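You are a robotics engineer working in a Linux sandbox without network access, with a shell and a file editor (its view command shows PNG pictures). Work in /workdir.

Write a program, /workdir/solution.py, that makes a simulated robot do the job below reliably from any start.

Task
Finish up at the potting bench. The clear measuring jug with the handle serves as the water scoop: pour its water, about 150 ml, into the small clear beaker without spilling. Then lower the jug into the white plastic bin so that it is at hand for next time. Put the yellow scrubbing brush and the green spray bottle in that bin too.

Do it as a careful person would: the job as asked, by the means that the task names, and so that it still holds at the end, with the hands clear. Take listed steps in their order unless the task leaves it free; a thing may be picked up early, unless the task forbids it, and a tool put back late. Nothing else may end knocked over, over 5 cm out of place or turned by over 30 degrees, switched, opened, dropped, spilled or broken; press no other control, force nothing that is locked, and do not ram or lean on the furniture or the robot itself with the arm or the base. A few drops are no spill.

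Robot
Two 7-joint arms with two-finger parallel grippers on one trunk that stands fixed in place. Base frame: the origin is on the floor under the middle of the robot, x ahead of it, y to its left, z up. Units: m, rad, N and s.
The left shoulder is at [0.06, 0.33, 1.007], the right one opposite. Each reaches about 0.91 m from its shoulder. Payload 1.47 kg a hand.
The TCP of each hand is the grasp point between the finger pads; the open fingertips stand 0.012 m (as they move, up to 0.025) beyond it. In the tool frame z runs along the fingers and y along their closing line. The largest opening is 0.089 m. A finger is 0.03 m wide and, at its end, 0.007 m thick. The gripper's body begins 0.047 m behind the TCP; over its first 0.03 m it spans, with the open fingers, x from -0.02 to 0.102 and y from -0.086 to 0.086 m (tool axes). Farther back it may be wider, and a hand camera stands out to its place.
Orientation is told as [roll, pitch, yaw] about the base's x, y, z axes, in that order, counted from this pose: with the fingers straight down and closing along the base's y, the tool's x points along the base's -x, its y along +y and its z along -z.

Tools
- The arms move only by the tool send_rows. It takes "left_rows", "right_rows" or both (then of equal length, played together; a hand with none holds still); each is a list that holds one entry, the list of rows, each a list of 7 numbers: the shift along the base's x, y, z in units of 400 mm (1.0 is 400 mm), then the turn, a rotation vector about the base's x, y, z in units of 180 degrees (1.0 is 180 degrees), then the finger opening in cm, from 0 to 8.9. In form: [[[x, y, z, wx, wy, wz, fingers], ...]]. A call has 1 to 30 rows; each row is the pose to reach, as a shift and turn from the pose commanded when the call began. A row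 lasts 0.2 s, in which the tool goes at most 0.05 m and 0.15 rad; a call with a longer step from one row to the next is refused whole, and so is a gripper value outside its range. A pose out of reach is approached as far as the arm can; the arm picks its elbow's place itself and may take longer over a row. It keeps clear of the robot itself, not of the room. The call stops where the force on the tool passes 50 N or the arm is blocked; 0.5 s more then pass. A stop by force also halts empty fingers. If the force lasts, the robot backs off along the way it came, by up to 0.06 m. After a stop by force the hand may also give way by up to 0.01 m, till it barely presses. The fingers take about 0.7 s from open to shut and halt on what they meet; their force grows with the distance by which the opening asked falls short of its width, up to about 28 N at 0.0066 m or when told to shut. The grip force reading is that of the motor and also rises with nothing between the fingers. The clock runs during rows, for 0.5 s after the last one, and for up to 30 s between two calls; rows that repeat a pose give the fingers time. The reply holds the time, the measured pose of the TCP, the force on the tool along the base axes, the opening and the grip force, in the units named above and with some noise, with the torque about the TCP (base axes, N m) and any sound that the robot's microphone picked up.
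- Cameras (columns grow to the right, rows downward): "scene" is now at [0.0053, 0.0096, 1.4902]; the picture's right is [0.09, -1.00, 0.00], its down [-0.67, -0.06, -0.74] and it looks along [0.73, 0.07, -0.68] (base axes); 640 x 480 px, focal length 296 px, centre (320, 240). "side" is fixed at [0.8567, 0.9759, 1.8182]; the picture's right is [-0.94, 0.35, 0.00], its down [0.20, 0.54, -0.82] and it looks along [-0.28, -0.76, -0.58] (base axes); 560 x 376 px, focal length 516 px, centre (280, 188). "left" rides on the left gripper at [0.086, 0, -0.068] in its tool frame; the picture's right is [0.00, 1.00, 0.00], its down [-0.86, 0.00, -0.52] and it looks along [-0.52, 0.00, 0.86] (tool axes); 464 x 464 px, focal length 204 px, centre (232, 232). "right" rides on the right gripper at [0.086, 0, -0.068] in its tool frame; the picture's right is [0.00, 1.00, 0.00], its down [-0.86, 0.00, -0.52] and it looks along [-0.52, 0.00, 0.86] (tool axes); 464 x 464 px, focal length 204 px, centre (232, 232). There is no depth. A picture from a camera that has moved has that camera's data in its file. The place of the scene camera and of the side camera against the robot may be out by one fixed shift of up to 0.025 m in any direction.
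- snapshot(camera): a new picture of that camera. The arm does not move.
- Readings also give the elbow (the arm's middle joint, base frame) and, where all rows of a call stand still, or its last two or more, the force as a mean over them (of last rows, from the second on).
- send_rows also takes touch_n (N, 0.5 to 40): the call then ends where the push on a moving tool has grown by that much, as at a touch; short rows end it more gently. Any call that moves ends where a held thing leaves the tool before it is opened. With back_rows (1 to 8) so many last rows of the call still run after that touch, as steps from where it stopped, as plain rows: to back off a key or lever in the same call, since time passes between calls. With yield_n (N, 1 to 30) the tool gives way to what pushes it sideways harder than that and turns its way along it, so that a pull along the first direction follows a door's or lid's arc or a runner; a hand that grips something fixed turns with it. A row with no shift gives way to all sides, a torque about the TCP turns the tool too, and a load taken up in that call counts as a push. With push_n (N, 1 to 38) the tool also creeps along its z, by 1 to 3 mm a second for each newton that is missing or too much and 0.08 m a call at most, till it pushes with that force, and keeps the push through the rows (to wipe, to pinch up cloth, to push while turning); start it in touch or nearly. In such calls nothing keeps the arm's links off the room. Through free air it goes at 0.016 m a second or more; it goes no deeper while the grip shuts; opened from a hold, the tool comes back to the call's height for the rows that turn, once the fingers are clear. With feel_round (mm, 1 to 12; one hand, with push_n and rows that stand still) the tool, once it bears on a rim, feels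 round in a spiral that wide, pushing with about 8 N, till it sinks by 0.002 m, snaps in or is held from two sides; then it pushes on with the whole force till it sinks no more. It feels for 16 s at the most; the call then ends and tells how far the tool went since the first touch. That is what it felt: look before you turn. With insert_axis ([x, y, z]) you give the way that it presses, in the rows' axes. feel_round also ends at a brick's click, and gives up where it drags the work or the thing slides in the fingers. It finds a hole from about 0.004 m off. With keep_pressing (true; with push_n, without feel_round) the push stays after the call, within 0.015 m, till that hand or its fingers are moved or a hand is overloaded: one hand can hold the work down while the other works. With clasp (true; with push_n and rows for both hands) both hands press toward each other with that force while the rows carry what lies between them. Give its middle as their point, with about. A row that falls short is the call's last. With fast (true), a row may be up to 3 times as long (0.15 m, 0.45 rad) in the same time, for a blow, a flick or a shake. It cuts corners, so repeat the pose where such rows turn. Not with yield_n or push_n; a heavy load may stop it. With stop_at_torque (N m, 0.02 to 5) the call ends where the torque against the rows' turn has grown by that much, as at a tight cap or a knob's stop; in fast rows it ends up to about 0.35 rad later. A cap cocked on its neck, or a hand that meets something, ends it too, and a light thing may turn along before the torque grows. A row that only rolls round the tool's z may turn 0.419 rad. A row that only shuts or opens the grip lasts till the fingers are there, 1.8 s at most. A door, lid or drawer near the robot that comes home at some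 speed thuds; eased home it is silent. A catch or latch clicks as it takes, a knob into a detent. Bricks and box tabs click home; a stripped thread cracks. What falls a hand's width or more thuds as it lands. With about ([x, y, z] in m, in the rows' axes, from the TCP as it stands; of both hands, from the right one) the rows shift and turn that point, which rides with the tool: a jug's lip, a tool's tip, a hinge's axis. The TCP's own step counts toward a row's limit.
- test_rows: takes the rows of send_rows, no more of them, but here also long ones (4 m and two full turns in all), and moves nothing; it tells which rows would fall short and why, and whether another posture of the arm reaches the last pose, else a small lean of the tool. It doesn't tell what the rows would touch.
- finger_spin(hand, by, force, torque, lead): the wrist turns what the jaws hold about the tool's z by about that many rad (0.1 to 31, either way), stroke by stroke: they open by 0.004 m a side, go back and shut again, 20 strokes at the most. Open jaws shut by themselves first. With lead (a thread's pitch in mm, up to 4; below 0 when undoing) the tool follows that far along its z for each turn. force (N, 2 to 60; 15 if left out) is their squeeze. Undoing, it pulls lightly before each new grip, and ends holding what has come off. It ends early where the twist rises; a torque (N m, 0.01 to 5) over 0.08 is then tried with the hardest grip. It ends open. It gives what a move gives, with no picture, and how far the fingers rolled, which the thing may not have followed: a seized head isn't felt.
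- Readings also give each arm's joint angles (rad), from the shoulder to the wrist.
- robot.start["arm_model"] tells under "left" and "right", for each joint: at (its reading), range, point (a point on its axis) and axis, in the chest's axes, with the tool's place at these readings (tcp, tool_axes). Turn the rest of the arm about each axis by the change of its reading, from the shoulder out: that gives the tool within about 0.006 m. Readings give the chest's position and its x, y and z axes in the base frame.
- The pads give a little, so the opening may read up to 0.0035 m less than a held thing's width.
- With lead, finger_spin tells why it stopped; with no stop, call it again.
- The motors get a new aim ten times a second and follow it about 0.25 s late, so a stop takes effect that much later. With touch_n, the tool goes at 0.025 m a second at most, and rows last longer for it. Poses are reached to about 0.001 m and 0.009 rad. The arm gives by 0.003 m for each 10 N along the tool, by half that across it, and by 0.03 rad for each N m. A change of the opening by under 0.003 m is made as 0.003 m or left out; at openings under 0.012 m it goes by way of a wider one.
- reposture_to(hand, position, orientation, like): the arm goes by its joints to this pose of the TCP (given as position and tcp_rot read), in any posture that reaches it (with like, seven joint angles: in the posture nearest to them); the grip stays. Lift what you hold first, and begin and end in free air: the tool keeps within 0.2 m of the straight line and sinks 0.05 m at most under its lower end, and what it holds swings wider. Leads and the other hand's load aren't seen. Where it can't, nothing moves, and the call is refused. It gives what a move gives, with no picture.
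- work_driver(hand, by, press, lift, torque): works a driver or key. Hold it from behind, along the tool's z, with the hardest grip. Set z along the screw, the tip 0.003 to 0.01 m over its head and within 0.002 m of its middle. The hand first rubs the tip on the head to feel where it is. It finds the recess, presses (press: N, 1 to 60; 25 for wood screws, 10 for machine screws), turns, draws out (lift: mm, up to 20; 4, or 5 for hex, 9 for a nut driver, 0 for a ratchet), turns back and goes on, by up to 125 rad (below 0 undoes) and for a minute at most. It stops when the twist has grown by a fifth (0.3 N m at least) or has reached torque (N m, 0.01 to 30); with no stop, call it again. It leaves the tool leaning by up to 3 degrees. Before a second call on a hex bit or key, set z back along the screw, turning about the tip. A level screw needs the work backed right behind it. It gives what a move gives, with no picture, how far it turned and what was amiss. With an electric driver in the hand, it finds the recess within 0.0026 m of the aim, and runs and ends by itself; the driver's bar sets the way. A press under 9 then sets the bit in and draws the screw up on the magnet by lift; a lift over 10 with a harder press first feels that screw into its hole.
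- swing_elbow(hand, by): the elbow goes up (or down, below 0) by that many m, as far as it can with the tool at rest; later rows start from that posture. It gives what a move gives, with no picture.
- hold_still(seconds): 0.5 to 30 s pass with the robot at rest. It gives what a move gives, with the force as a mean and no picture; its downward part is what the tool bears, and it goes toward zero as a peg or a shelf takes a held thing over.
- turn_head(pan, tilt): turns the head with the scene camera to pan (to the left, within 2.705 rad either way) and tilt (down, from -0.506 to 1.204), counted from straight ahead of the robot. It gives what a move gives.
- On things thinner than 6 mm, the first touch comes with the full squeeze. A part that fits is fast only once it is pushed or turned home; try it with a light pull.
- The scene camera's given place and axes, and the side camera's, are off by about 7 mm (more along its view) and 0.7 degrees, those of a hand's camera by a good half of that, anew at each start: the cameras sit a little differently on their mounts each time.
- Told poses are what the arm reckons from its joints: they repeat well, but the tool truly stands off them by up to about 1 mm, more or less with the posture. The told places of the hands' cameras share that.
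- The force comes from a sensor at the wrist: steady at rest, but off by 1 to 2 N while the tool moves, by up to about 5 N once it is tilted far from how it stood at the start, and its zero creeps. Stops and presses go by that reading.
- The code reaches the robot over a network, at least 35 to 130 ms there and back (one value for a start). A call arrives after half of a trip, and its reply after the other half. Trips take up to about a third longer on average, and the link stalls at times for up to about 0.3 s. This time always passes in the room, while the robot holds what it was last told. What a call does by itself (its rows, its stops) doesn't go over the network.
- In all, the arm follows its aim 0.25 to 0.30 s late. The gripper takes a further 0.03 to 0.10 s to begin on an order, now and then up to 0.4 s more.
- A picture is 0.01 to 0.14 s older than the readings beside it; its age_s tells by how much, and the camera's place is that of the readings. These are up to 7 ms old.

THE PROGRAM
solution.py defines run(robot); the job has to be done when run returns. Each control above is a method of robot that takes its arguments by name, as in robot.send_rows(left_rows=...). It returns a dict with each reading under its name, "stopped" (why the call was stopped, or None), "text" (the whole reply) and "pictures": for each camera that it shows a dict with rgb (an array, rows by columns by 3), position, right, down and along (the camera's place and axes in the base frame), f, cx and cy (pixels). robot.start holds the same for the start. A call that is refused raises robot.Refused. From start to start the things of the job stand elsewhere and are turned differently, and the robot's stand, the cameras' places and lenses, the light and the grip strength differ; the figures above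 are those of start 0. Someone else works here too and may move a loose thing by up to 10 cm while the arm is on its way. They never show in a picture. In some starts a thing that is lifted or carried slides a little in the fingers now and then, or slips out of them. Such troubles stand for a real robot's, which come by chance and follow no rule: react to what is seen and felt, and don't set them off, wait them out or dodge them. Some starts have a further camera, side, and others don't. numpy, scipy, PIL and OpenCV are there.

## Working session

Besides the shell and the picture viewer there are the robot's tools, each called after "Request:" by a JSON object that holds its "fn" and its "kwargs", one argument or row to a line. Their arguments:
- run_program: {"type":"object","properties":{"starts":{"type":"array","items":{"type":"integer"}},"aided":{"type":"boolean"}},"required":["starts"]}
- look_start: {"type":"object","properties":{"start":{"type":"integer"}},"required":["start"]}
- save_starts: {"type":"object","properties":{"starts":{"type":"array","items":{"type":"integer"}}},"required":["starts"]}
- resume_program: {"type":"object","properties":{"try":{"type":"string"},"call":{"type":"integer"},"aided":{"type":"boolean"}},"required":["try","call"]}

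Start 0 reads:
time_s: 0.0
left_position: [0.3536, 0.1675, 1.2618]
left_tcp_rot: [0.0, 0.0, 0.0]
left_contact_force: [0.0, 0.0, 0.0]
left_moment: [0.0, 0.0, 0.0]
left_width: 0.0888
left_grasp_force: 0.1
left_joint angles: [0.979, -0.284, -0.337, 1.431, -0.101, 1.979, -2.529]
left_elbow: [0.055, 0.368, 1.3022]
right_position: [0.3269, -0.33, 1.2622]
right_tcp_rot: [0.0, 0.0, 0.0]
right_contact_force: [0.0, 0.0, 0.0]
right_moment: [0.0, 0.0, 0.0]
right_width: 0.0888
right_grasp_force: 0.0
right_joint angles: [0.984, -0.597, -0.478, 1.578, -0.302, 2.087, -2.716]
right_elbow: [0.01, -0.4479, 1.2759]
chest position: [-0.0001, -0.0001, 1.0069]
chest axes: [[1.0, 0.0, 0.0], [0.0, 1.0, 0.0], [0.0, 0.0, 1.0]]
head pan, tilt: [0.089, 0.742]
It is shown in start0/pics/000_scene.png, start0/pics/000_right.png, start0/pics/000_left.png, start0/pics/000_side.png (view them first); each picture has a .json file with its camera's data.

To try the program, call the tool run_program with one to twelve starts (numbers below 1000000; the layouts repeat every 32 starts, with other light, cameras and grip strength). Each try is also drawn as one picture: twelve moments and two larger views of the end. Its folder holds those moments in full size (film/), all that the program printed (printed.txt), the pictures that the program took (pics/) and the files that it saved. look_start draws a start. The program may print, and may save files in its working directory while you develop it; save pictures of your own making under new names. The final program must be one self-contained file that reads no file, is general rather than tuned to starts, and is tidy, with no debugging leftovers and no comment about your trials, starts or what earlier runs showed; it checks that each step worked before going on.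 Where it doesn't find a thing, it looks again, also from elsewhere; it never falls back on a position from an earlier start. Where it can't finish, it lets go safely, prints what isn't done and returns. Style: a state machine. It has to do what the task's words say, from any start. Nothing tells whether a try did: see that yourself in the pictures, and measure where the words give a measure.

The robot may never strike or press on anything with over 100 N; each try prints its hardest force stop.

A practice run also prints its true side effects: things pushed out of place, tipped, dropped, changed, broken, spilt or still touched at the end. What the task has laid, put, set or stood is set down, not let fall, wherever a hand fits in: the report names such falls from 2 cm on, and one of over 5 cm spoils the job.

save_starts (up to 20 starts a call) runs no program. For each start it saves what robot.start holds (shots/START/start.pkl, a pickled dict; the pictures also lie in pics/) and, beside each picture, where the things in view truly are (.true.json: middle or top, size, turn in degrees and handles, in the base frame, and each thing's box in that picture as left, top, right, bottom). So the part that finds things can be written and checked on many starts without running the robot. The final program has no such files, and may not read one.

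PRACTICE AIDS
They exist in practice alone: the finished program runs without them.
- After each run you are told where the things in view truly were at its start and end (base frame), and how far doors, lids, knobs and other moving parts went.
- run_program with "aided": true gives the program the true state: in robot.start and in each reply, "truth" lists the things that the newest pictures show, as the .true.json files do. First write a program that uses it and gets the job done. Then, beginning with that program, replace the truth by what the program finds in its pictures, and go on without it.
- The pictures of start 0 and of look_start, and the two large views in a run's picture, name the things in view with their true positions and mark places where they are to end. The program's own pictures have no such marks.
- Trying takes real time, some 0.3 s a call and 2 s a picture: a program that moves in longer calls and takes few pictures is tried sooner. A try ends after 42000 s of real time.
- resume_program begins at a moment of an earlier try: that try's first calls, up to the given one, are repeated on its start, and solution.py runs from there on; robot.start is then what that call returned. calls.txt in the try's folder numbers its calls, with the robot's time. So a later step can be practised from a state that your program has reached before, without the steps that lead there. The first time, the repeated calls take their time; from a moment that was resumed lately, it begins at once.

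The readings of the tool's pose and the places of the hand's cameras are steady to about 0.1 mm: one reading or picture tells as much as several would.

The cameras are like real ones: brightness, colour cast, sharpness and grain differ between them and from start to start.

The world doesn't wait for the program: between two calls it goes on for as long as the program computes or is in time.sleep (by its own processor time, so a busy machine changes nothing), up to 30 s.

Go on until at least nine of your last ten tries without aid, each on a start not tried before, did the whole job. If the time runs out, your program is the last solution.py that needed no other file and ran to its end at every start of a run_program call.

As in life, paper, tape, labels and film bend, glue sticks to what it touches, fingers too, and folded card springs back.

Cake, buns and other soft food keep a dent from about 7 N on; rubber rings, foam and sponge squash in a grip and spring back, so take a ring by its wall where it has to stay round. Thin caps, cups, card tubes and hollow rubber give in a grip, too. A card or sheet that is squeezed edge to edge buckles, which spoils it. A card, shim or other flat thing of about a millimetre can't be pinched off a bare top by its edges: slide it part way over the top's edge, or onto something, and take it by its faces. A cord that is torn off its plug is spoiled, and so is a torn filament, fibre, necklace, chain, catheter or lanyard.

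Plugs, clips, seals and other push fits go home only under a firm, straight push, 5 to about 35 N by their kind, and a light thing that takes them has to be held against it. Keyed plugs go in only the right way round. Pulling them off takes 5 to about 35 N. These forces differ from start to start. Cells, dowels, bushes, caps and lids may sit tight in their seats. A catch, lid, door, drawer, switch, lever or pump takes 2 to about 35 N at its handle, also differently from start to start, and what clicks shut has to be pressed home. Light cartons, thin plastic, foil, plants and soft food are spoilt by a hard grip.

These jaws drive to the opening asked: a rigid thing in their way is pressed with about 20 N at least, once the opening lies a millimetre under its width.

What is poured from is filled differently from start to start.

```bash
cd /workdir; ls -laR . | head -50; cat start0/pics/*.json; nproc; free -g; python3 -c "import numpy, scipy, cv2, PIL, sys; print(sys.version, numpy.__version__, scipy.__version__, cv2.__version__, PIL.__version__)"; pip list 2>/dev/null
```

```text
.:
total 16
drwxr-xr-x  4 agent agent 4096 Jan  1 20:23 .
drwxr-xr-x 22 root  root  4096 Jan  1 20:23 ..
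drwxr-xr-x  2 agent agent 4096 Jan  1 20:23 pics
drwxr-xr-x  3 agent agent 4096 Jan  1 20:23 start0

./pics:
total 8
drwxr-xr-x 2 agent agent 4096 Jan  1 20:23 .
drwxr-xr-x 4 agent agent 4096 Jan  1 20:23 ..

./start0:
total 12
drwxr-xr-x 3 agent agent 4096 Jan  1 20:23 .
drwxr-xr-x 4 agent agent 4096 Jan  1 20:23 ..
drwxr-xr-x 2 agent agent 4096 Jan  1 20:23 pics

./start0/pics:
total 1496
drwxr-xr-x 2 agent agent   4096 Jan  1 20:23 .
drwxr-xr-x 3 agent agent   4096 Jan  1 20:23 ..
-rw-r--r-- 1 agent agent    196 Jan  1  1970 000_left.json
-rw-r--r-- 1 agent agent 318627 Jan  1  1970 000_left.png
-rw-r--r-- 1 agent agent    196 Jan  1  1970 000_right.json
-rw-r--r-- 1 agent agent 327607 Jan  1  1970 000_right.png
-rw-r--r-- 1 agent agent    196 Jan  1  1970 000_scene.json
-rw-r--r-- 1 agent agent 521603 Jan  1  1970 000_scene.png
-rw-r--r-- 1 agent agent    196 Jan  1  1970 000_side.json
-rw-r--r-- 1 agent agent 334947 Jan  1  1970 000_side.png
{"position": [0.2676, 0.1678, 1.3299], "right": [0.0017, 1.0, -0.0008], "down": [0.8569, -0.001, 0.5155], "along": [0.5155, -0.0015, -0.8569], "f": 203.6, "cx": 232.0, "cy": 232.0, "age_s": 0.022}{"position": [0.2402, -0.3308, 1.3303], "right": [0.0003, 1.0, -0.001], "down": [0.8567, 0.0001, 0.5157], "along": [0.5157, -0.0011, -0.8567], "f": 203.6, "cx": 232.0, "cy": 232.0, "age_s": 0.044}{"position": [0.0053, 0.0096, 1.4902], "right": [0.0892, -0.996, 0.0], "down": [-0.6732, -0.0603, -0.737], "along": [0.7341, 0.0658, -0.6759], "f": 296.5, "cx": 320.0, "cy": 240.0, "age_s": 0.035}{"position": [0.8567, 0.9759, 1.8182], "right": [-0.9379, 0.347, 0.0], "down": [0.201, 0.5432, -0.8152], "along": [-0.2829, -0.7645, -0.5792], "f": 516.5, "cx": 280.0, "cy": 188.0, "age_s": 0.044}2
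               total        used        free      shared  buff/cache   available
Mem:               3           0           3           0           0           3
Swap:              0           0           0
3.13.15 (main, Aug  5 2026, 12:25:43) [GCC 15.3.0] 2.3.5 1.16.1 4.12.0 12.3.0
```

View /workdir/start0/pics/000_scene.png

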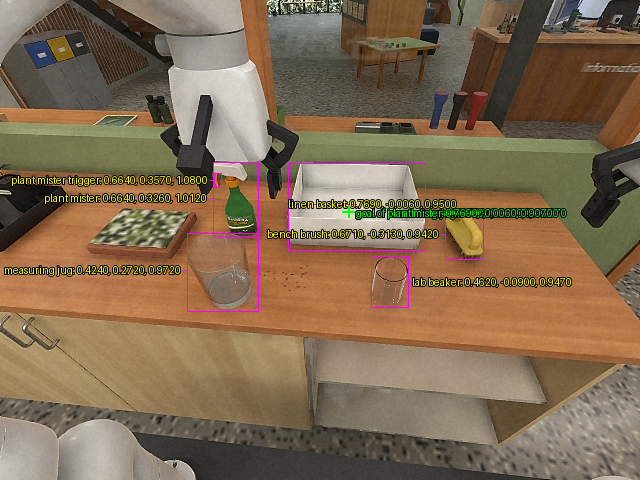

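View /workdir/start0/pics/000_right.png

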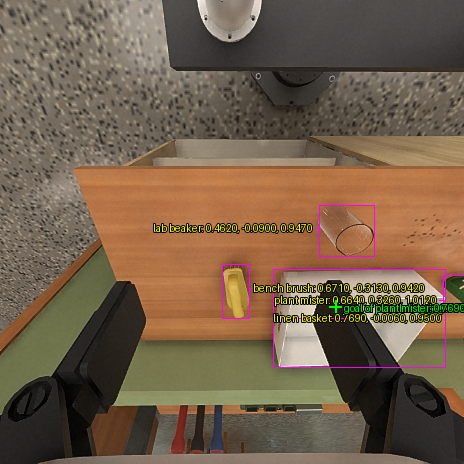

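View /workdir/start0/pics/000_left.png

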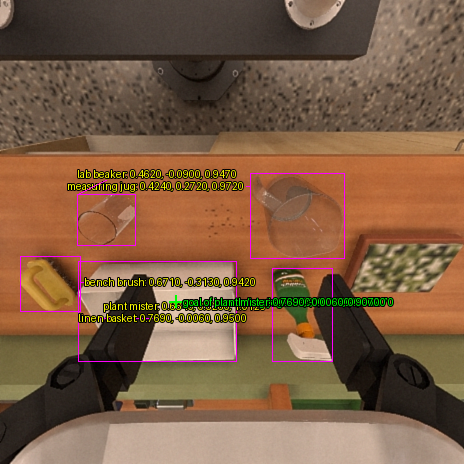

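View /workdir/start0/pics/000_side.png

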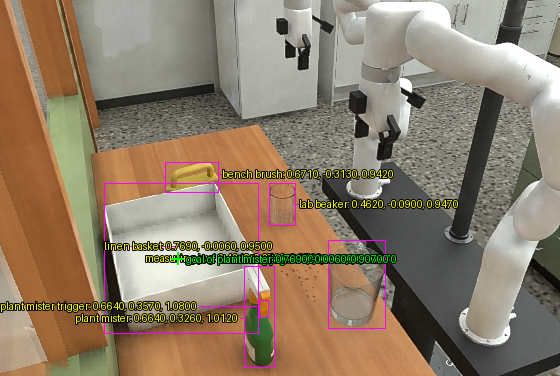

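Request:
{"fn": "save_starts", "kwargs": {
  "starts": [0,1,2,3,4,5,6,7,8,9,10,11,12,13,14,15,16,17,18,19]
}}

```text
shots/0: start.pkl, pics/000_scene.true.json, pics/000_right.true.json, pics/000_left.true.json, pics/000_side.true.json
shots/1: start.pkl, pics/000_scene.true.json, pics/000_right.true.json, pics/000_left.true.json, pics/000_side.true.json
shots/2: start.pkl, pics/000_scene.true.json, pics/000_right.true.json, pics/000_left.true.json, pics/000_side.true.json
shots/3: start.pkl, pics/000_scene.true.json, pics/000_right.true.json, pics/000_left.true.json, pics/000_side.true.json
shots/4: start.pkl, pics/000_scene.true.json, pics/000_right.true.json, pics/000_left.true.json, pics/000_side.true.json
shots/5: start.pkl, pics/000_scene.true.json, pics/000_right.true.json, pics/000_left.true.json, pics/000_side.true.json
shots/6: start.pkl, pics/000_scene.true.json, pics/000_right.true.json, pics/000_left.true.json, pics/000_side.true.json
shots/7: start.pkl, pics/000_scene.true.json, pics/000_right.true.json, pics/000_left.true.json, pics/000_side.true.json
shots/8: start.pkl, pics/000_scene.true.json, pics/000_right.true.json, pics/000_left.true.json, pics/000_side.true.json
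shots/9: start.pkl, pics/000_scene.true.json, pics/000_right.true.json, pics/000_left.true.json, pics/000_side.true.json
shots/10: start.pkl, pics/000_scene.true.json, pics/000_right.true.json, pics/000_left.true.json, pics/000_side.true.json
shots/11: start.pkl, pics/000_scene.true.json, pics/000_right.true.json, pics/000_left.true.json, pics/000_side.true.json
shots/12: start.pkl, pics/000_scene.true.json, pics/000_right.true.json, pics/000_left.true.json, pics/000_side.true.json
shots/13: start.pkl, pics/000_scene.true.json, pics/000_right.true.json, pics/000_left.true.json, pics/000_side.true.json
shots/14: start.pkl, pics/000_scene.true.json, pics/000_right.true.json, pics/000_left.true.json, pics/000_side.true.json
shots/15: start.pkl, pics/000_scene.true.json, pics/000_right.true.json, pics/000_left.true.json, pics/000_side.true.json
shots/16: start.pkl, pics/000_scene.true.json, pics/000_right.true.json, pics/000_left.true.json, pics/000_side.true.json
shots/17: start.pkl, pics/000_scene.true.json, pics/000_right.true.json, pics/000_left.true.json, pics/000_side.true.json
shots/18: start.pkl, pics/000_scene.true.json, pics/000_right.true.json, pics/000_left.true.json, pics/000_side.true.json
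shots/19: start.pkl, pics/000_scene.true.json, pics/000_right.true.json, pics/000_left.true.json, pics/000_side.true.json
```

```bash
cd /workdir; ls -R shots/0 shots/1; cat shots/0/pics/000_scene.true.json; echo; python3 -c "
import pickle
d=pickle.load(open('shots/0/start.pkl','rb'))
for k,v in d.items():
    if k=='pictures':
        for c,p in v.items(): print(c,{a:(b if a!='rgb' else b.shape) for a,b in p.items()})
    else: print(k,repr(v))
"
```

```text
shots/0:
pics
start.pkl

shots/0/pics:
000_left.json
000_left.png
000_left.true.json
000_right.json
000_right.png
000_right.true.json
000_scene.json
000_scene.png
000_scene.true.json
000_side.json
000_side.png
000_side.true.json

shots/1:
pics
start.pkl

shots/1/pics:
000_left.json
000_left.png
000_left.true.json
000_right.json
000_right.png
000_right.true.json
000_scene.json
000_scene.png
000_scene.true.json
000_side.json
000_side.png
000_side.true.json
{"time_s": 0.0, "things": [{"name": "measuring jug", "centre": [0.424, 0.272, 0.972], "size": [0.173, 0.12, 0.145], "yaw": -126.0, "tilt": 0, "foot_top_z": [0.9, 1.045], "handles": [[0.377, 0.207, 0.98]], "box": [187, 233, 258, 311]}, {"name": "lab beaker", "centre": [0.462, -0.09, 0.947], "size": [0.075, 0.071, 0.095], "yaw": 174.0, "tilt": 0, "foot_top_z": [0.9, 0.995], "box": [371, 256, 408, 307]}, {"name": "linen basket", "centre": [0.769, -0.006, 0.95], "size": [0.3, 0.36, 0.1], "yaw": 2.0, "tilt": 0, "foot_top_z": [0.9, 1.0], "box": [288, 163, 425, 250]}, {"name": "bench brush", "centre": [0.671, -0.313, 0.942], "size": [0.163, 0.063, 0.084], "yaw": 8.0, "tilt": 0, "foot_top_z": [0.9, 0.984], "handles": [[0.661, -0.315, 0.975]], "box": [445, 210, 483, 259]}, {"name": "plant mister", "centre": [0.664, 0.326, 1.012], "size": [0.099, 0.052, 0.225], "yaw": -90.0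, "tilt": 0, "foot_top_z": [0.9, 1.125], "box": [213, 162, 258, 236]}, {"name": "plant mister trigger", "centre": [0.664, 0.357, 1.08], "handles": [[0.664, 0.364, 1.075]], "moves": "turns", "axis": [-1.0, 0.01, 0.0], "pivot": [0.664, 0.353, 1.103], "now": -0.0, "shut_open": [0.0, 20.0], "box": [214, 173, 221, 187]}]}
stopped None
text 'time_s: 0.0\nleft_position: [0.3536, 0.1675, 1.2618]\nleft_tcp_rot: [0.0, 0.0, 0.0]\nleft_contact_force: [0.0, 0.0, 0.0]\nleft_moment: [0.0, 0.0, 0.0]\nleft_width: 0.0888\nleft_grasp_force: 0.1\nleft_joint angles: [0.979, -0.284, -0.337, 1.431, -0.101, 1.979, -2.529]\nleft_elbow: [0.055, 0.368, 1.3022]\nright_position: [0.3269, -0.33, 1.2622]\nright_tcp_rot: [0.0, 0.0, 0.0]\nright_contact_force: [0.0, 0.0, 0.0]\nright_moment: [0.0, 0.0, 0.0]\nright_width: 0.0888\nright_grasp_force: 0.0\nright_joint angles: [0.984, -0.597, -0.478, 1.578, -0.302, 2.087, -2.716]\nright_elbow: [0.01, -0.4479, 1.2759]\nchest position: [-0.0001, -0.0001, 1.0069]\nchest axes: [[1.0, 0.0, 0.0], [0.0, 1.0, 0.0], [0.0, 0.0, 1.0]]\nhead pan, tilt: [0.089, 0.742]'
time_s 0.0
left_position [0.3536, 0.1675, 1.2618]
left_tcp_rot [0.0, 0.0, 0.0]
left_contact_force [0.0, 0.0, 0.0]
left_moment [0.0, 0.0, 0.0]
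left_width 0.0888
left_grasp_force 0.1
left_joint angles [0.979, -0.284, -0.337, 1.431, -0.101, 1.979, -2.529]
left_elbow [0.055, 0.368, 1.3022]
right_position [0.3269, -0.33, 1.2622]
right_tcp_rot [0.0, 0.0, 0.0]
right_contact_force [0.0, 0.0, 0.0]
right_moment [0.0, 0.0, 0.0]
right_width 0.0888
right_grasp_force 0.0
right_joint angles [0.984, -0.597, -0.478, 1.578, -0.302, 2.087, -2.716]
right_elbow [0.01, -0.4479, 1.2759]
chest position [-0.0001, -0.0001, 1.0069]
chest axes [[1.0, 0.0, 0.0], [0.0, 1.0, 0.0], [0.0, 0.0, 1.0]]
head pan, tilt [0.089, 0.742]
scene {'position': array([0.0053, 0.0096, 1.4902]), 'right': array([ 0.0892, -0.996 ,  0.    ]), 'down': array([-0.6732, -0.0603, -0.737 ]), 'along': array([ 0.7341,  0.0658, -0.6759]), 'f': 296.5, 'cx': 320.0, 'cy': 240.0, 'age_s': 0.035, 'rgb': (480, 640, 3)}
right {'position': array([ 0.2402, -0.3308,  1.3303]), 'right': array([ 3.e-04,  1.e+00, -1.e-03]), 'down': array([8.567e-01, 1.000e-04, 5.157e-01]), 'along': array([ 0.5157, -0.0011, -0.8567]), 'f': 203.6, 'cx': 232.0, 'cy': 232.0, 'age_s': 0.044, 'rgb': (464, 464, 3)}
left {'position': array([0.2676, 0.1678, 1.3299]), 'right': array([ 1.7e-03,  1.0e+00, -8.0e-04]), 'down': array([ 0.8569, -0.001 ,  0.5155]), 'along': array([ 0.5155, -0.0015, -0.8569]), 'f': 203.6, 'cx': 232.0, 'cy': 232.0, 'age_s': 0.022, 'rgb': (464, 464, 3)}
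side {'position': array([0.8567, 0.9759, 1.8182]), 'right': array([-0.9379,  0.347 ,  0.    ]), 'down': array([ 0.201 ,  0.5432, -0.8152]), 'along': array([-0.2829, -0.7645, -0.5792]), 'f': 516.5, 'cx': 280.0, 'cy': 188.0, 'age_s': 0.044, 'rgb': (376, 560, 3)}
arm_model {'left': {'at': [0.97861, -0.28431, -0.33737, 1.43047, -0.1014, 1.97833, -2.52846], 'range': [[-3.05433, 3.05433], [-2.02458, 2.05949], [-3.05433, 3.05433], [-0.05236, 3.15905], [-3.05433, 3.05433], [-1.65806, 3.10669], [-3.05433, 3.05433]], 'point': [[0.06, 0.33, 0.0], [0.06, 0.33, 0.0], [0.0141, 0.3982, 0.2812], [0.0551, 0.3684, 0.2951], [0.2917, 0.2114, 0.5017], [0.2917, 0.2114, 0.5017], [0.3538, 0.1676, 0.4047]], 'axis': [[0.0, 0.0, -1.0], [0.8298, 0.5581, 0.0], [0.1566, -0.2328, -0.9598], [0.6057, 0.7903, -0.0928], [-0.7506, 0.5287, -0.3964], [0.5759, 0.8175, 0.0001], [0.0, -0.0001, 1.0]], 'slides': [False, False, False, False, False, False, False], 'tcp': [0.3538, 0.1676, 0.2549], 'tool_axes': [[-1.0, 0.0006, 0.0], [0.0006, 1.0, 0.0001], [0.0, 0.0001, -1.0]]}, 'right': {'at': [0.98437, -0.59708, -0.47822, 1.57743, -0.30229, 2.08724, -2.71538], 'range': [[-3.05433, 3.05433], [-2.02458, 2.05949], [-3.05433, 3.05433], [-0.05236, 3.15905], [-3.05433, 3.05433], [-1.65806, 3.10669], [-3.05433, 3.05433]], 'point': [[0.06, -0.33, 0.0], [0.06, -0.33, 0.0], [-0.0312, -0.4672, 0.2423], [0.0103, -0.4485, 0.2685], [0.2577, -0.3612, 0.5019], [0.2577, -0.3612, 0.5019], [0.3269, -0.3298, 0.4049]], 'axis': [[0.0, 0.0, 1.0], [-0.8329, 0.5534, 0.0], [-0.3111, -0.4682, 0.827], [-0.5289, 0.8083, 0.2587], [0.7916, 0.3601, 0.4936], [-0.4139, 0.9103, -0.0003], [0.0, -0.0003, -1.0]], 'slides': [False, False, False, False, False, False, False], 'tcp': [0.3269, -0.3299, 0.2551], 'tool_axes': [[-1.0, -0.0006, 0.0], [-0.0006, 1.0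, -0.0003], [0.0, -0.0003, -1.0]]}}
```

Request:
{"fn": "save_starts", "kwargs": {
  "starts": [20,21,22,23,24,25,26,27,28,29,30,31]
}}

```text
shots/20: start.pkl, pics/000_scene.true.json, pics/000_right.true.json, pics/000_left.true.json, pics/000_side.true.json
shots/21: start.pkl, pics/000_scene.true.json, pics/000_right.true.json, pics/000_left.true.json, pics/000_side.true.json
shots/22: start.pkl, pics/000_scene.true.json, pics/000_right.true.json, pics/000_left.true.json, pics/000_side.true.json
shots/23: start.pkl, pics/000_scene.true.json, pics/000_right.true.json, pics/000_left.true.json, pics/000_side.true.json
shots/24: start.pkl, pics/000_scene.true.json, pics/000_right.true.json, pics/000_left.true.json, pics/000_side.true.json
shots/25: start.pkl, pics/000_scene.true.json, pics/000_right.true.json, pics/000_left.true.json, pics/000_side.true.json
shots/26: start.pkl, pics/000_scene.true.json, pics/000_right.true.json, pics/000_left.true.json, pics/000_side.true.json
shots/27: start.pkl, pics/000_scene.true.json, pics/000_right.true.json, pics/000_left.true.json, pics/000_side.true.json
shots/28: start.pkl, pics/000_scene.true.json, pics/000_right.true.json, pics/000_left.true.json, pics/000_side.true.json
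shots/29: start.pkl, pics/000_scene.true.json, pics/000_right.true.json, pics/000_left.true.json, pics/000_side.true.json
shots/30: start.pkl, pics/000_scene.true.json, pics/000_right.true.json, pics/000_left.true.json, pics/000_side.true.json
shots/31: start.pkl, pics/000_scene.true.json, pics/000_right.true.json, pics/000_left.true.json, pics/000_side.true.json
```

```bash
cd /workdir; cat > summ.py <<'E'
import pickle, json, glob, os
for s in range(32):
    if not os.path.exists(f'shots/{s}'): continue
    d=pickle.load(open(f'shots/{s}/start.pkl','rb'))
    th={}
    for f in glob.glob(f'shots/{s}/pics/*.true.json'):
        for t in json.load(open(f))['things']: th[t['name']]=t
    print(s, list(d['pictures']), 'L',d['left_position'],d['left_tcp_rot'],'R',d['right_position'],d['right_tcp_rot'], d['head pan, tilt'], d['chest position'], d['pictures']['scene']['f'], d['pictures']['left']['f'])
    for n,t in th.items():
        print('    ',n,t['centre'],t.get('size'),t.get('yaw'),t.get('foot_top_z'),t.get('handles'))
E
python3 summ.py
```

```text
0 ['scene', 'right', 'left', 'side'] L [0.3536, 0.1675, 1.2618] [0.0, 0.0, 0.0] R [0.3269, -0.33, 1.2622] [0.0, 0.0, 0.0] [0.089, 0.742] [-0.0001, -0.0001, 1.0069] 296.5 203.6
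     measuring jug [0.424, 0.272, 0.972] [0.173, 0.12, 0.145] -126.0 [0.9, 1.045] [[0.377, 0.207, 0.98]]
     lab beaker [0.462, -0.09, 0.947] [0.075, 0.071, 0.095] 174.0 [0.9, 0.995] None
     linen basket [0.769, -0.006, 0.95] [0.3, 0.36, 0.1] 2.0 [0.9, 1.0] None
     bench brush [0.671, -0.313, 0.942] [0.163, 0.063, 0.084] 8.0 [0.9, 0.984] [[0.661, -0.315, 0.975]]
     plant mister [0.664, 0.326, 1.012] [0.099, 0.052, 0.225] -90.0 [0.9, 1.125] None
     plant mister trigger [0.664, 0.357, 1.08] None None None [[0.664, 0.364, 1.075]]
1 ['scene', 'right', 'left', 'side'] L [0.2919, 0.132, 1.29] [0.0, 0.0, -0.002] R [0.3618, -0.1497, 1.2514] [0.0, 0.0, 0.0] [-0.115, 0.695] [0.0001, 0.0001, 1.0072] 307.1 203.6
     measuring jug [0.522, 0.221, 0.972] [0.173, 0.12, 0.145] -42.0 [0.9, 1.045] [[0.582, 0.167, 0.98]]
     lab beaker [0.47, -0.03, 0.947] [0.075, 0.071, 0.095] -121.0 [0.9, 0.995] None
     linen basket [0.751, -0.135, 0.95] [0.3, 0.36, 0.1] -94.0 [0.9, 1.0] None
     bench brush [0.607, -0.434, 0.942] [0.163, 0.063, 0.084] -10.0 [0.9, 0.984] [[0.597, -0.433, 0.975]]
     plant mister [0.775, 0.194, 1.012] [0.099, 0.052, 0.225] -126.0 [0.9, 1.125] None
2 ['scene', 'right', 'left', 'side'] L [0.2754, 0.1651, 1.2976] [0.002, 0.002, 0.002] R [0.4341, -0.3307, 1.2296] [0.002, -0.002, 0.002] [0.024, 0.686] [0.0001, 0.0, 1.0068] 325.9 203.6
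     measuring jug [0.491, 0.321, 0.972] [0.173, 0.12, 0.145] 2.0 [0.9, 1.045] [[0.571, 0.324, 0.98]]
     lab beaker [0.405, 0.001, 0.947] [0.075, 0.071, 0.095] -75.0 [0.9, 0.995] None
     linen basket [0.739, -0.129, 0.95] [0.3, 0.36, 0.1] -12.0 [0.9, 1.0] None
     bench brush [0.446, -0.216, 0.942] [0.163, 0.063, 0.084] 32.0 [0.9, 0.984] [[0.438, -0.221, 0.975]]
     plant mister [0.736, 0.175, 1.012] [0.099, 0.052, 0.225] -152.0 [0.9, 1.125] None
3 ['scene', 'right', 'left', 'side'] L [0.3134, 0.0674, 1.2652] [-0.002, -0.002, 0.0] R [0.3498, -0.1753, 1.25] [-0.002, 0.002, 0.0] [-0.169, 0.846] [-0.0, -0.0001, 1.007] 272.4 203.6
     measuring jug [0.511, 0.153, 0.972] [0.173, 0.12, 0.145] 65.0 [0.9, 1.045] [[0.545, 0.226, 0.98]]
     lab beaker [0.376, -0.134, 0.947] [0.075, 0.071, 0.095] -17.0 [0.9, 0.995] None
     linen basket [0.629, -0.205, 0.95] [0.3, 0.36, 0.1] 180.0 [0.9, 1.0] None
     bench brush [0.38, -0.365, 0.942] [0.163, 0.063, 0.084] 66.0 [0.9, 0.984] [[0.376, -0.374, 0.975]]
     plant mister [0.709, 0.175, 1.012] [0.099, 0.052, 0.225] -149.0 [0.9, 1.125] None
4 ['scene', 'right', 'left', 'side'] L [0.3572, 0.1619, 1.2281] [-0.002, 0.0, 0.0] R [0.3676, -0.1345, 1.2511] [-0.002, 0.0, 0.0] [-0.096, 0.848] [0.0, -0.0, 1.007] 325.5 203.6
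     measuring jug [0.639, 0.121, 0.972] [0.173, 0.12, 0.145] 47.0 [0.9, 1.045] [[0.693, 0.18, 0.98]]
     lab beaker [0.444, -0.063, 0.947] [0.075, 0.071, 0.095] 108.0 [0.9, 0.995] None
     linen basket [0.76, -0.194, 0.95] [0.3, 0.36, 0.1] -89.0 [0.9, 1.0] None
     bench brush [0.474, -0.213, 0.942] [0.163, 0.063, 0.084] -80.0 [0.9, 0.984] [[0.473, -0.204, 0.975]]
     plant mister [0.794, 0.369, 1.012] [0.099, 0.052, 0.225] 50.0 [0.9, 1.125] None
5 ['scene', 'right', 'left', 'side'] L [0.313, 0.0671, 1.2762] [0.0, 0.0, -0.002] R [0.2546, -0.1943, 1.3116] [0.0, 0.0, 0.0] [-0.108, 0.707] [0.0, -0.0001, 1.0069] 244.0 203.6
     measuring jug [0.449, 0.123, 0.972] [0.173, 0.12, 0.145] 176.0 [0.9, 1.045] [[0.369, 0.128, 0.98]]
     lab beaker [0.356, -0.064, 0.947] [0.075, 0.071, 0.095] 23.0 [0.9, 0.995] None
     linen basket [0.683, -0.416, 0.95] [0.3, 0.36, 0.1] -1.0 [0.9, 1.0] None
     bench brush [0.392, -0.412, 0.942] [0.163, 0.063, 0.084] -70.0 [0.9, 0.984] [[0.389, -0.403, 0.975]]
     plant mister [0.841, -0.033, 1.012] [0.099, 0.052, 0.225] 143.0 [0.9, 1.125] None
6 ['scene', 'right', 'left', 'side'] L [0.3023, 0.1064, 1.2672] [0.0, 0.0, 0.0] R [0.3424, -0.1899, 1.2433] [0.002, -0.002, 0.0] [-0.002, 0.623] [0.0001, -0.0, 1.007] 240.8 203.6
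     measuring jug [0.513, 0.162, 0.972] [0.173, 0.12, 0.145] -42.0 [0.9, 1.045] [[0.573, 0.109, 0.98]]
     lab beaker [0.45, -0.046, 0.947] [0.075, 0.071, 0.095] 56.0 [0.9, 0.995] None
     linen basket [0.717, -0.155, 0.95] [0.3, 0.36, 0.1] -8.0 [0.9, 1.0] None
     bench brush [0.425, -0.252, 0.942] [0.163, 0.063, 0.084] 118.0 [0.9, 0.984] [[0.429, -0.26, 0.975]]
     plant mister [0.701, 0.148, 1.012] [0.099, 0.052, 0.225] 0.0 [0.9, 1.125] None
     plant mister trigger [0.67, 0.148, 1.08] None None None [[0.663, 0.147, 1.075]]
7 ['scene', 'right', 'left', 'side'] L [0.3652, 0.142, 1.2328] [0.0, 0.002, 0.0] R [0.3037, -0.1008, 1.2797] [0.0, 0.0, 0.0] [0.08, 0.599] [0.0002, 0.0002, 1.007] 260.9 203.6
     measuring jug [0.695, 0.205, 0.972] [0.173, 0.12, 0.145] 81.0 [0.9, 1.045] [[0.708, 0.285, 0.98]]
     lab beaker [0.447, -0.03, 0.947] [0.075, 0.071, 0.095] -152.0 [0.9, 0.995] None
     linen basket [0.748, -0.1, 0.95] [0.3, 0.36, 0.1] -90.0 [0.9, 1.0] None
     bench brush [0.586, -0.335, 0.942] [0.163, 0.063, 0.084] -179.0 [0.9, 0.984] [[0.596, -0.335, 0.975]]
     plant mister [0.922, 0.281, 1.012] [0.099, 0.052, 0.225] 173.0 [0.9, 1.125] None
8 ['scene', 'right', 'left', 'side'] L [0.2994, 0.1133, 1.2946] [0.0, 0.0, 0.0] R [0.3633, -0.1451, 1.2059] [0.0, -0.002, 0.0] [-0.021, 0.747] [-0.0, 0.0001, 1.0071] 267.1 203.6
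     measuring jug [0.623, 0.132, 0.972] [0.173, 0.12, 0.145] 122.0 [0.9, 1.045] [[0.581, 0.201, 0.98]]
     lab beaker [0.472, 0.097, 0.947] [0.075, 0.071, 0.095] -86.0 [0.9, 0.995] None
     linen basket [0.747, -0.243, 0.95] [0.3, 0.36, 0.1] 93.0 [0.9, 1.0] None
     bench brush [0.408, -0.183, 0.942] [0.163, 0.063, 0.084] 136.0 [0.9, 0.984] [[0.415, -0.19, 0.975]]
     plant mister [0.831, 0.244, 1.012] [0.099, 0.052, 0.225] 111.0 [0.9, 1.125] None
9 ['scene', 'right', 'left', 'side'] L [0.3778, 0.1039, 1.2064] [0.0, -0.002, 0.0] R [0.327, -0.3298, 1.2296] [0.0, 0.0, 0.0] [-0.059, 0.667] [0.0001, 0.0001, 1.007] 286.3 203.6
     measuring jug [0.421, 0.25, 0.972] [0.173, 0.12, 0.145] 87.0 [0.9, 1.045] [[0.425, 0.331, 0.98]]
     lab beaker [0.38, -0.079, 0.947] [0.075, 0.071, 0.095] 119.0 [0.9, 0.995] None
     linen basket [0.664, -0.195, 0.95] [0.3, 0.36, 0.1] -93.0 [0.9, 1.0] None
     bench brush [0.563, -0.421, 0.942] [0.163, 0.063, 0.084] 174.0 [0.9, 0.984] [[0.573, -0.422, 0.975]]
     plant mister [0.636, 0.216, 1.012] [0.099, 0.052, 0.225] 116.0 [0.9, 1.125] None
     plant mister trigger [0.649, 0.189, 1.08] None None None [[0.652, 0.183, 1.075]]
10 ['scene', 'right', 'left', 'side'] L [0.3861, 0.0654, 1.2061] [0.0, 0.0, 0.0] R [0.3386, -0.1969, 1.2058] [0.0, 0.0, -0.002] [-0.246, 0.682] [-0.0, -0.0002, 1.0071] 287.2 203.6
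     measuring jug [0.577, 0.065, 0.972] [0.173, 0.12, 0.145] 12.0 [0.9, 1.045] [[0.656, 0.082, 0.98]]
     lab beaker [0.446, -0.092, 0.947] [0.075, 0.071, 0.095] -57.0 [0.9, 0.995] None
     linen basket [0.709, -0.237, 0.95] [0.3, 0.36, 0.1] -169.0 [0.9, 1.0] None
     bench brush [0.434, -0.398, 0.942] [0.163, 0.063, 0.084] 127.0 [0.9, 0.984] [[0.44, -0.405, 0.975]]
     plant mister [0.763, 0.19, 1.012] [0.099, 0.052, 0.225] 139.0 [0.9, 1.125] None
     plant mister trigger [0.787, 0.17, 1.08] None None None [[0.792, 0.166, 1.075]]
11 ['scene', 'right', 'left', 'side'] L [0.366, 0.1381, 1.2359] [0.0, 0.0, -0.002] R [0.2907, -0.1341, 1.3068] [0.0, 0.0, 0.0] [0.021, 0.738] [-0.0, -0.0001, 1.0069] 245.7 203.6
     measuring jug [0.652, 0.191, 0.972] [0.173, 0.12, 0.145] 73.0 [0.9, 1.045] [[0.676, 0.268, 0.98]]
     lab beaker [0.496, 0.051, 0.947] [0.075, 0.071, 0.095] -161.0 [0.9, 0.995] None
     linen basket [0.781, -0.228, 0.95] [0.3, 0.36, 0.1] -165.0 [0.9, 1.0] None
     bench brush [0.462, -0.221, 0.942] [0.163, 0.063, 0.084] -154.0 [0.9, 0.984] [[0.47, -0.217, 0.975]]
     plant mister [0.791, 0.164, 1.012] [0.099, 0.052, 0.225] -86.0 [0.9, 1.125] None
12 ['scene', 'right', 'left', 'side'] L [0.2977, 0.1194, 1.2655] [0.0, 0.002, 0.004] R [0.4339, -0.3299, 1.2297] [0.0, 0.0, 0.0] [0.037, 0.714] [-0.0, 0.0, 1.0069] 294.3 203.6
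     measuring jug [0.449, 0.365, 0.972] [0.173, 0.12, 0.145] -116.0 [0.9, 1.045] [[0.413, 0.293, 0.98]]
     lab beaker [0.407, -0.083, 0.947] [0.075, 0.071, 0.095] 23.0 [0.9, 0.995] None
     linen basket [0.722, -0.293, 0.95] [0.3, 0.36, 0.1] 64.0 [0.9, 1.0] None
     bench brush [0.391, -0.26, 0.942] [0.163, 0.063, 0.084] -106.0 [0.9, 0.984] [[0.394, -0.251, 0.975]]
     plant mister [0.654, 0.239, 1.012] [0.099, 0.052, 0.225] -70.0 [0.9, 1.125] None
     plant mister trigger [0.644, 0.268, 1.08] None None None [[0.641, 0.274, 1.075]]
13 ['scene', 'right', 'left', 'side'] L [0.302, 0.1076, 1.2899] [-0.002, 0.0, -0.004] R [0.3762, -0.1084, 1.2059] [0.0, 0.0, 0.0] [-0.04, 0.84] [-0.0, -0.0001, 1.0071] 332.1 203.6
     measuring jug [0.429, 0.185, 0.972] [0.173, 0.12, 0.145] -171.0 [0.9, 1.045] [[0.349, 0.172, 0.98]]
     lab beaker [0.382, 0.053, 0.947] [0.075, 0.071, 0.095] 80.0 [0.9, 0.995] None
     linen basket [0.698, -0.072, 0.95] [0.3, 0.36, 0.1] 92.0 [0.9, 1.0] None
     bench brush [0.408, -0.329, 0.942] [0.163, 0.063, 0.084] -175.0 [0.9, 0.984] [[0.418, -0.328, 0.975]]
     plant mister [0.599, 0.173, 1.012] [0.099, 0.052, 0.225] -33.0 [0.9, 1.125] None
     plant mister trigger [0.573, 0.189, 1.08] None None None [[0.568, 0.193, 1.075]]
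14 ['scene', 'right', 'left', 'side'] L [0.2681, 0.1757, 1.2928] [0.0, 0.0, 0.0] R [0.327, -0.3298, 1.2296] [0.0, 0.0, 0.001] [0.077, 0.831] [0.0001, -0.0002, 1.0071] 314.7 203.6
     measuring jug [0.473, 0.249, 0.972] [0.173, 0.12, 0.145] -148.0 [0.9, 1.045] [[0.405, 0.206, 0.98]]
     lab beaker [0.42, 0.073, 0.947] [0.075, 0.071, 0.095] 29.0 [0.9, 0.995] None
     linen basket [0.716, -0.147, 0.95] [0.3, 0.36, 0.1] -164.0 [0.9, 1.0] None
     bench brush [0.394, -0.24, 0.942] [0.163, 0.063, 0.084] 106.0 [0.9, 0.984] [[0.397, -0.249, 0.975]]
     plant mister [0.68, 0.379, 1.012] [0.099, 0.052, 0.225] 73.0 [0.9, 1.125] None
15 ['scene', 'right', 'left', 'side'] L [0.2735, 0.167, 1.2883] [0.0, 0.0, 0.0] R [0.3804, -0.092, 1.2058] [0.0, 0.0, 0.0] [-0.185, 0.728] [-0.0, 0.0, 1.0068] 317.6 203.6
     measuring jug [0.414, 0.153, 0.972] [0.173, 0.12, 0.145] -106.0 [0.9, 1.045] [[0.392, 0.075, 0.98]]
     lab beaker [0.62, 0.176, 0.947] [0.075, 0.071, 0.095] 156.0 [0.9, 0.995] None
     linen basket [0.739, -0.063, 0.95] [0.3, 0.36, 0.1] 92.0 [0.9, 1.0] None
     bench brush [0.478, -0.437, 0.942] [0.163, 0.063, 0.084] 33.0 [0.9, 0.984] [[0.47, -0.442, 0.975]]
     plant mister [0.856, 0.36, 1.012] [0.099, 0.052, 0.225] 7.0 [0.9, 1.125] None
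16 ['scene', 'right', 'left', 'side'] L [0.3492, 0.1766, 1.2301] [-0.002, 0.0, 0.0] R [0.3272, -0.3296, 1.2302] [0.0, 0.0, 0.0] [0.002, 0.737] [0.0, 0.0001, 1.007] 310.7 203.6
     measuring jug [0.445, 0.275, 0.972] [0.173, 0.12, 0.145] 68.0 [0.9, 1.045] [[0.474, 0.35, 0.98]]
     lab beaker [0.405, -0.068, 0.947] [0.075, 0.071, 0.095] 40.0 [0.9, 0.995] None
     linen basket [0.734, -0.18, 0.95] [0.3, 0.36, 0.1] -75.0 [0.9, 1.0] None
     bench brush [0.398, -0.276, 0.942] [0.163, 0.063, 0.084] 94.0 [0.9, 0.984] [[0.399, -0.286, 0.975]]
     plant mister [0.705, 0.287, 1.012] [0.099, 0.052, 0.225] -12.0 [0.9, 1.125] None
     plant mister trigger [0.675, 0.293, 1.08] None None None [[0.668, 0.294, 1.075]]
17 ['scene', 'right', 'left', 'side'] L [0.2937, 0.1277, 1.2771] [0.0, 0.0, 0.0] R [0.327, -0.33, 1.2292] [0.0, -0.001, -0.002] [0.072, 0.815] [-0.0, 0.0001, 1.0069] 304.1 203.6
     measuring jug [0.42, 0.252, 0.972] [0.173, 0.12, 0.145] -71.0 [0.9, 1.045] [[0.446, 0.176, 0.98]]
     lab beaker [0.407, -0.09, 0.947] [0.075, 0.071, 0.095] 139.0 [0.9, 0.995] None
     linen basket [0.711, -0.161, 0.95] [0.3, 0.36, 0.1] 178.0 [0.9, 1.0] None
     bench brush [0.498, -0.249, 0.942] [0.163, 0.063, 0.084] 81.0 [0.9, 0.984] [[0.497, -0.259, 0.975]]
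     plant mister [0.61, 0.259, 1.012] [0.099, 0.052, 0.225] -154.0 [0.9, 1.125] None
     plant mister trigger [0.637, 0.272, 1.08] None None None [[0.643, 0.275, 1.075]]
18 ['scene', 'right', 'left', 'side'] L [0.3634, 0.146, 1.2284] [0.0, 0.0, 0.0] R [0.3565, -0.1623, 1.2299] [0.0, 0.0, 0.0] [-0.059, 0.894] [0.0001, 0.0, 1.0069] 263.8 203.6
     measuring jug [0.55, 0.173, 0.972] [0.173, 0.12, 0.145] 121.0 [0.9, 1.045] [[0.508, 0.242, 0.98]]
     lab beaker [0.407, -0.198, 0.947] [0.075, 0.071, 0.095] 178.0 [0.9, 0.995] None
     linen basket [0.74, -0.115, 0.95] [0.3, 0.36, 0.1] 84.0 [0.9, 1.0] None
     bench brush [0.451, -0.386, 0.942] [0.163, 0.063, 0.084] 146.0 [0.9, 0.984] [[0.459, -0.391, 0.975]]
     plant mister [0.877, 0.29, 1.012] [0.099, 0.052, 0.225] 90.0 [0.9, 1.125] None
19 ['scene', 'right', 'left', 'side'] L [0.2647, 0.1805, 1.3101] [-0.002, -0.003, 0.0] R [0.3163, -0.0527, 1.2717] [0.002, 0.002, -0.005] [-0.007, 0.77] [0.0001, -0.0, 1.007] 275.3 203.6
     measuring jug [0.449, 0.356, 0.972] [0.173, 0.12, 0.145] -87.0 [0.9, 1.045] [[0.453, 0.276, 0.98]]
     lab beaker [0.48, 0.165, 0.947] [0.075, 0.071, 0.095] 56.0 [0.9, 0.995] None
     linen basket [0.713, 0.064, 0.95] [0.3, 0.36, 0.1] 175.0 [0.9, 1.0] None
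     bench brush [0.448, -0.376, 0.942] [0.163, 0.063, 0.084] -32.0 [0.9, 0.984] [[0.44, -0.371, 0.975]]
     plant mister [0.694, 0.384, 1.012] [0.099, 0.052, 0.225] -44.0 [0.9, 1.125] None
20 ['scene', 'right', 'left', 'side'] L [0.3304, 0.2106, 1.2442] [0.0, 0.0, 0.0] R [0.2948, -0.1255, 1.2963] [0.0, -0.002, 0.002] [-0.094, 0.686] [0.0001, 0.0, 1.0072] 243.1 203.6
     measuring jug [0.517, 0.294, 0.972] [0.173, 0.12, 0.145] 114.0 [0.9, 1.045] [[0.485, 0.368, 0.98]]
     lab beaker [0.343, 0.016, 0.947] [0.075, 0.071, 0.095] -87.0 [0.9, 0.995] None
     linen basket [0.628, -0.074, 0.95] [0.3, 0.36, 0.1] -169.0 [0.9, 1.0] None
     bench brush [0.488, -0.418, 0.942] [0.163, 0.063, 0.084] 82.0 [0.9, 0.984] [[0.487, -0.428, 0.975]]
     plant mister [0.807, 0.329, 1.012] [0.099, 0.052, 0.225] 36.0 [0.9, 1.125] None
21 ['scene', 'right', 'left', 'side'] L [0.3317, 0.2085, 1.2653] [0.0, 0.0, 0.0] R [0.3752, -0.1128, 1.2063] [0.0, 0.0, 0.0] [0.047, 0.738] [0.0001, 0.0, 1.0071] 277.9 203.6
     measuring jug [0.497, 0.352, 0.972] [0.173, 0.12, 0.145] -126.0 [0.9, 1.045] [[0.45, 0.287, 0.98]]
     lab beaker [0.652, 0.149, 0.947] [0.075, 0.071, 0.095] -118.0 [0.9, 0.995] None
     linen basket [0.767, -0.106, 0.95] [0.3, 0.36, 0.1] 96.0 [0.9, 1.0] None
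     bench brush [0.521, -0.321, 0.942] [0.163, 0.063, 0.084] 87.0 [0.9, 0.984] [[0.52, -0.331, 0.975]]
     plant mister [0.853, 0.341, 1.012] [0.099, 0.052, 0.225] -176.0 [0.9, 1.125] None
22 ['scene', 'right', 'left', 'side'] L [0.3127, 0.0689, 1.2553] [0.0, 0.0, 0.0] R [0.3272, -0.3304, 1.2558] [0.0, -0.002, -0.002] [-0.166, 0.81] [-0.0, 0.0, 1.0069] 239.8 203.6
     measuring jug [0.37, 0.181, 0.972] [0.173, 0.12, 0.145] 63.0 [0.9, 1.045] [[0.405, 0.253, 0.98]]
     lab beaker [0.389, -0.099, 0.947] [0.075, 0.071, 0.095] -116.0 [0.9, 0.995] None
     linen basket [0.693, -0.27, 0.95] [0.3, 0.36, 0.1] -172.0 [0.9, 1.0] None
     bench brush [0.368, -0.495, 0.942] [0.163, 0.063, 0.084] -162.0 [0.9, 0.984] [[0.377, -0.492, 0.975]]
     plant mister [0.673, 0.133, 1.012] [0.099, 0.052, 0.225] 161.0 [0.9, 1.125] None
     plant mister trigger [0.702, 0.123, 1.08] None None None [[0.709, 0.121, 1.075]]
23 ['scene', 'right', 'left', 'side'] L [0.284, 0.1473, 1.2833] [0.002, 0.0, 0.0] R [0.3773, -0.1052, 1.2066] [0.002, -0.002, 0.0] [-0.08, 0.702] [0.0, 0.0001, 1.0069] 299.7 203.6
     measuring jug [0.532, 0.267, 0.972] [0.173, 0.12, 0.145] -41.0 [0.9, 1.045] [[0.592, 0.214, 0.98]]
     lab beaker [0.347, -0.108, 0.947] [0.075, 0.071, 0.095] 0.0 [0.9, 0.995] None
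     linen basket [0.654, -0.033, 0.95] [0.3, 0.36, 0.1] -91.0 [0.9, 1.0] None
     bench brush [0.446, -0.323, 0.942] [0.163, 0.063, 0.084] 52.0 [0.9, 0.984] [[0.44, -0.33, 0.975]]
     plant mister [0.761, 0.246, 1.012] [0.099, 0.052, 0.225] -110.0 [0.9, 1.125] None
24 ['scene', 'right', 'left', 'side'] L [0.2924, 0.1318, 1.2716] [0.0, -0.002, 0.002] R [0.3274, -0.3301, 1.2297] [0.002, 0.0, -0.002] [-0.014, 0.693] [-0.0, -0.0, 1.007] 287.0 203.6
     measuring jug [0.425, 0.242, 0.972] [0.173, 0.12, 0.145] -122.0 [0.9, 1.045] [[0.383, 0.174, 0.98]]
     lab beaker [0.332, -0.119, 0.947] [0.075, 0.071, 0.095] 109.0 [0.9, 0.995] None
     linen basket [0.678, -0.14, 0.95] [0.3, 0.36, 0.1] 6.0 [0.9, 1.0] None
     bench brush [0.398, -0.313, 0.942] [0.163, 0.063, 0.084] 81.0 [0.9, 0.984] [[0.396, -0.323, 0.975]]
     plant mister [0.7, 0.227, 1.012] [0.099, 0.052, 0.225] -152.0 [0.9, 1.125] None
25 ['scene', 'right', 'left', 'side'] L [0.2867, 0.1428, 1.2996] [0.0, 0.0, 0.0] R [0.3668, -0.1362, 1.247] [0.0, 0.0, 0.002] [0.047, 0.843] [0.0, 0.0, 1.007] 301.2 203.6
     measuring jug [0.489, 0.347, 0.972] [0.173, 0.12, 0.145] 135.0 [0.9, 1.045] [[0.432, 0.404, 0.98]]
     lab beaker [0.389, -0.089, 0.947] [0.075, 0.071, 0.095] -115.0 [0.9, 0.995] None
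     linen basket [0.696, -0.057, 0.95] [0.3, 0.36, 0.1] 0.0 [0.9, 1.0] None
     bench brush [0.554, -0.363, 0.942] [0.163, 0.063, 0.084] 120.0 [0.9, 0.984] [[0.558, -0.371, 0.975]]
     plant mister [0.795, 0.357, 1.012] [0.099, 0.052, 0.225] -41.0 [0.9, 1.125] None
26 ['scene', 'right', 'left', 'side'] L [0.2955, 0.1241, 1.2917] [0.002, 0.0, 0.0] R [0.3269, -0.3301, 1.2299] [0.0, -0.002, 0.0] [0.129, 0.634] [0.0001, 0.0, 1.0069] 317.5 203.6
     measuring jug [0.46, 0.349, 0.972] [0.173, 0.12, 0.145] -46.0 [0.9, 1.045] [[0.516, 0.291, 0.98]]
     lab beaker [0.484, -0.021, 0.947] [0.075, 0.071, 0.095] -167.0 [0.9, 0.995] None
     linen basket [0.78, -0.216, 0.95] [0.3, 0.36, 0.1] 176.0 [0.9, 1.0] None
     bench brush [0.485, -0.197, 0.942] [0.163, 0.063, 0.084] 131.0 [0.9, 0.984] [[0.491, -0.204, 0.975]]
     plant mister [0.653, 0.11, 1.012] [0.099, 0.052, 0.225] -53.0 [0.9, 1.125] None
     plant mister trigger [0.634, 0.134, 1.08] None None None [[0.63, 0.14, 1.075]]
27 ['scene', 'right', 'left', 'side'] L [0.2966, 0.1188, 1.2703] [0.0, -0.001, -0.004] R [0.3553, -0.1633, 1.2058] [-0.002, 0.0, 0.003] [-0.042, 0.826] [0.0, 0.0001, 1.0069] 245.8 203.6
     measuring jug [0.425, 0.182, 0.972] [0.173, 0.12, 0.145] 58.0 [0.9, 1.045] [[0.468, 0.25, 0.98]]
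     lab beaker [0.414, -0.034, 0.947] [0.075, 0.071, 0.095] 151.0 [0.9, 0.995] None
     linen basket [0.748, -0.229, 0.95] [0.3, 0.36, 0.1] -14.0 [0.9, 1.0] None
     bench brush [0.453, -0.215, 0.942] [0.163, 0.063, 0.084] -12.0 [0.9, 0.984] [[0.443, -0.214, 0.975]]
     plant mister [0.588, 0.271, 1.012] [0.099, 0.052, 0.225] -115.0 [0.9, 1.125] None
     plant mister trigger [0.6, 0.299, 1.08] None None None [[0.603, 0.305, 1.075]]
28 ['scene', 'right', 'left', 'side'] L [0.3478, 0.1783, 1.2052] [0.002, 0.002, -0.002] R [0.2974, -0.1195, 1.2829] [0.0, 0.0, 0.0] [0.136, 0.681] [-0.0, -0.0002, 1.0072] 329.8 203.6
     measuring jug [0.503, 0.246, 0.972] [0.173, 0.12, 0.145] -105.0 [0.9, 1.045] [[0.483, 0.168, 0.98]]
     lab beaker [0.601, -0.062, 0.947] [0.075, 0.071, 0.095] -156.0 [0.9, 0.995] None
     linen basket [0.826, -0.182, 0.95] [0.3, 0.36, 0.1] -2.0 [0.9, 1.0] None
     bench brush [0.491, -0.211, 0.942] [0.163, 0.063, 0.084] 38.0 [0.9, 0.984] [[0.484, -0.217, 0.975]]
     plant mister [0.731, 0.296, 1.012] [0.099, 0.052, 0.225] -154.0 [0.9, 1.125] None
     plant mister trigger [0.758, 0.309, 1.08] None None None [[0.764, 0.312, 1.075]]
29 ['scene', 'right', 'left', 'side'] L [0.2953, 0.1247, 1.2752] [0.0, 0.0, 0.002] R [0.3271, -0.3302, 1.2296] [0.002, -0.002, -0.002] [0.035, 0.784] [-0.0001, 0.0001, 1.0069] 325.8 203.6
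     measuring jug [0.433, 0.258, 0.972] [0.173, 0.12, 0.145] 33.0 [0.9, 1.045] [[0.501, 0.302, 0.98]]
     lab beaker [0.428, -0.062, 0.947] [0.075, 0.071, 0.095] -151.0 [0.9, 0.995] None
     linen basket [0.698, -0.1, 0.95] [0.3, 0.36, 0.1] -90.0 [0.9, 1.0] None
     bench brush [0.564, -0.344, 0.942] [0.163, 0.063, 0.084] -29.0 [0.9, 0.984] [[0.556, -0.34, 0.975]]
     plant mister [0.754, 0.364, 1.012] [0.099, 0.052, 0.225] 175.0 [0.9, 1.125] None
30 ['scene', 'right', 'left', 'side'] L [0.3672, 0.1359, 1.2459] [0.0, 0.0, 0.0] R [0.3688, -0.1323, 1.206] [0.0, 0.0, 0.0] [-0.068, 0.648] [-0.0, -0.0001, 1.0071] 253.1 203.6
     measuring jug [0.558, 0.236, 0.972] [0.173, 0.12, 0.145] 40.0 [0.9, 1.045] [[0.619, 0.289, 0.98]]
     lab beaker [0.386, 0.025, 0.947] [0.075, 0.071, 0.095] 124.0 [0.9, 0.995] None
     linen basket [0.729, -0.104, 0.95] [0.3, 0.36, 0.1] -76.0 [0.9, 1.0] None
     bench brush [0.551, -0.407, 0.942] [0.163, 0.063, 0.084] -108.0 [0.9, 0.984] [[0.554, -0.398, 0.975]]
     plant mister [0.891, 0.312, 1.012] [0.099, 0.052, 0.225] 20.0 [0.9, 1.125] None
31 ['scene', 'right', 'left', 'side'] L [0.2977, 0.1172, 1.2899] [-0.002, -0.002, -0.002] R [0.3006, -0.1097, 1.2785] [0.0, -0.002, 0.0] [0.084, 0.873] [-0.0001, -0.0, 1.007] 314.7 203.6
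     measuring jug [0.425, 0.175, 0.972] [0.173, 0.12, 0.145] -25.0 [0.9, 1.045] [[0.498, 0.141, 0.98]]
     lab beaker [0.45, -0.043, 0.947] [0.075, 0.071, 0.095] 46.0 [0.9, 0.995] None
     linen basket [0.698, -0.1, 0.95] [0.3, 0.36, 0.1] -90.0 [0.9, 1.0] None
     bench brush [0.415, -0.204, 0.942] [0.163, 0.063, 0.084] -170.0 [0.9, 0.984] [[0.424, -0.203, 0.975]]
     plant mister [0.855, 0.155, 1.012] [0.099, 0.052, 0.225] -68.0 [0.9, 1.125] None
```

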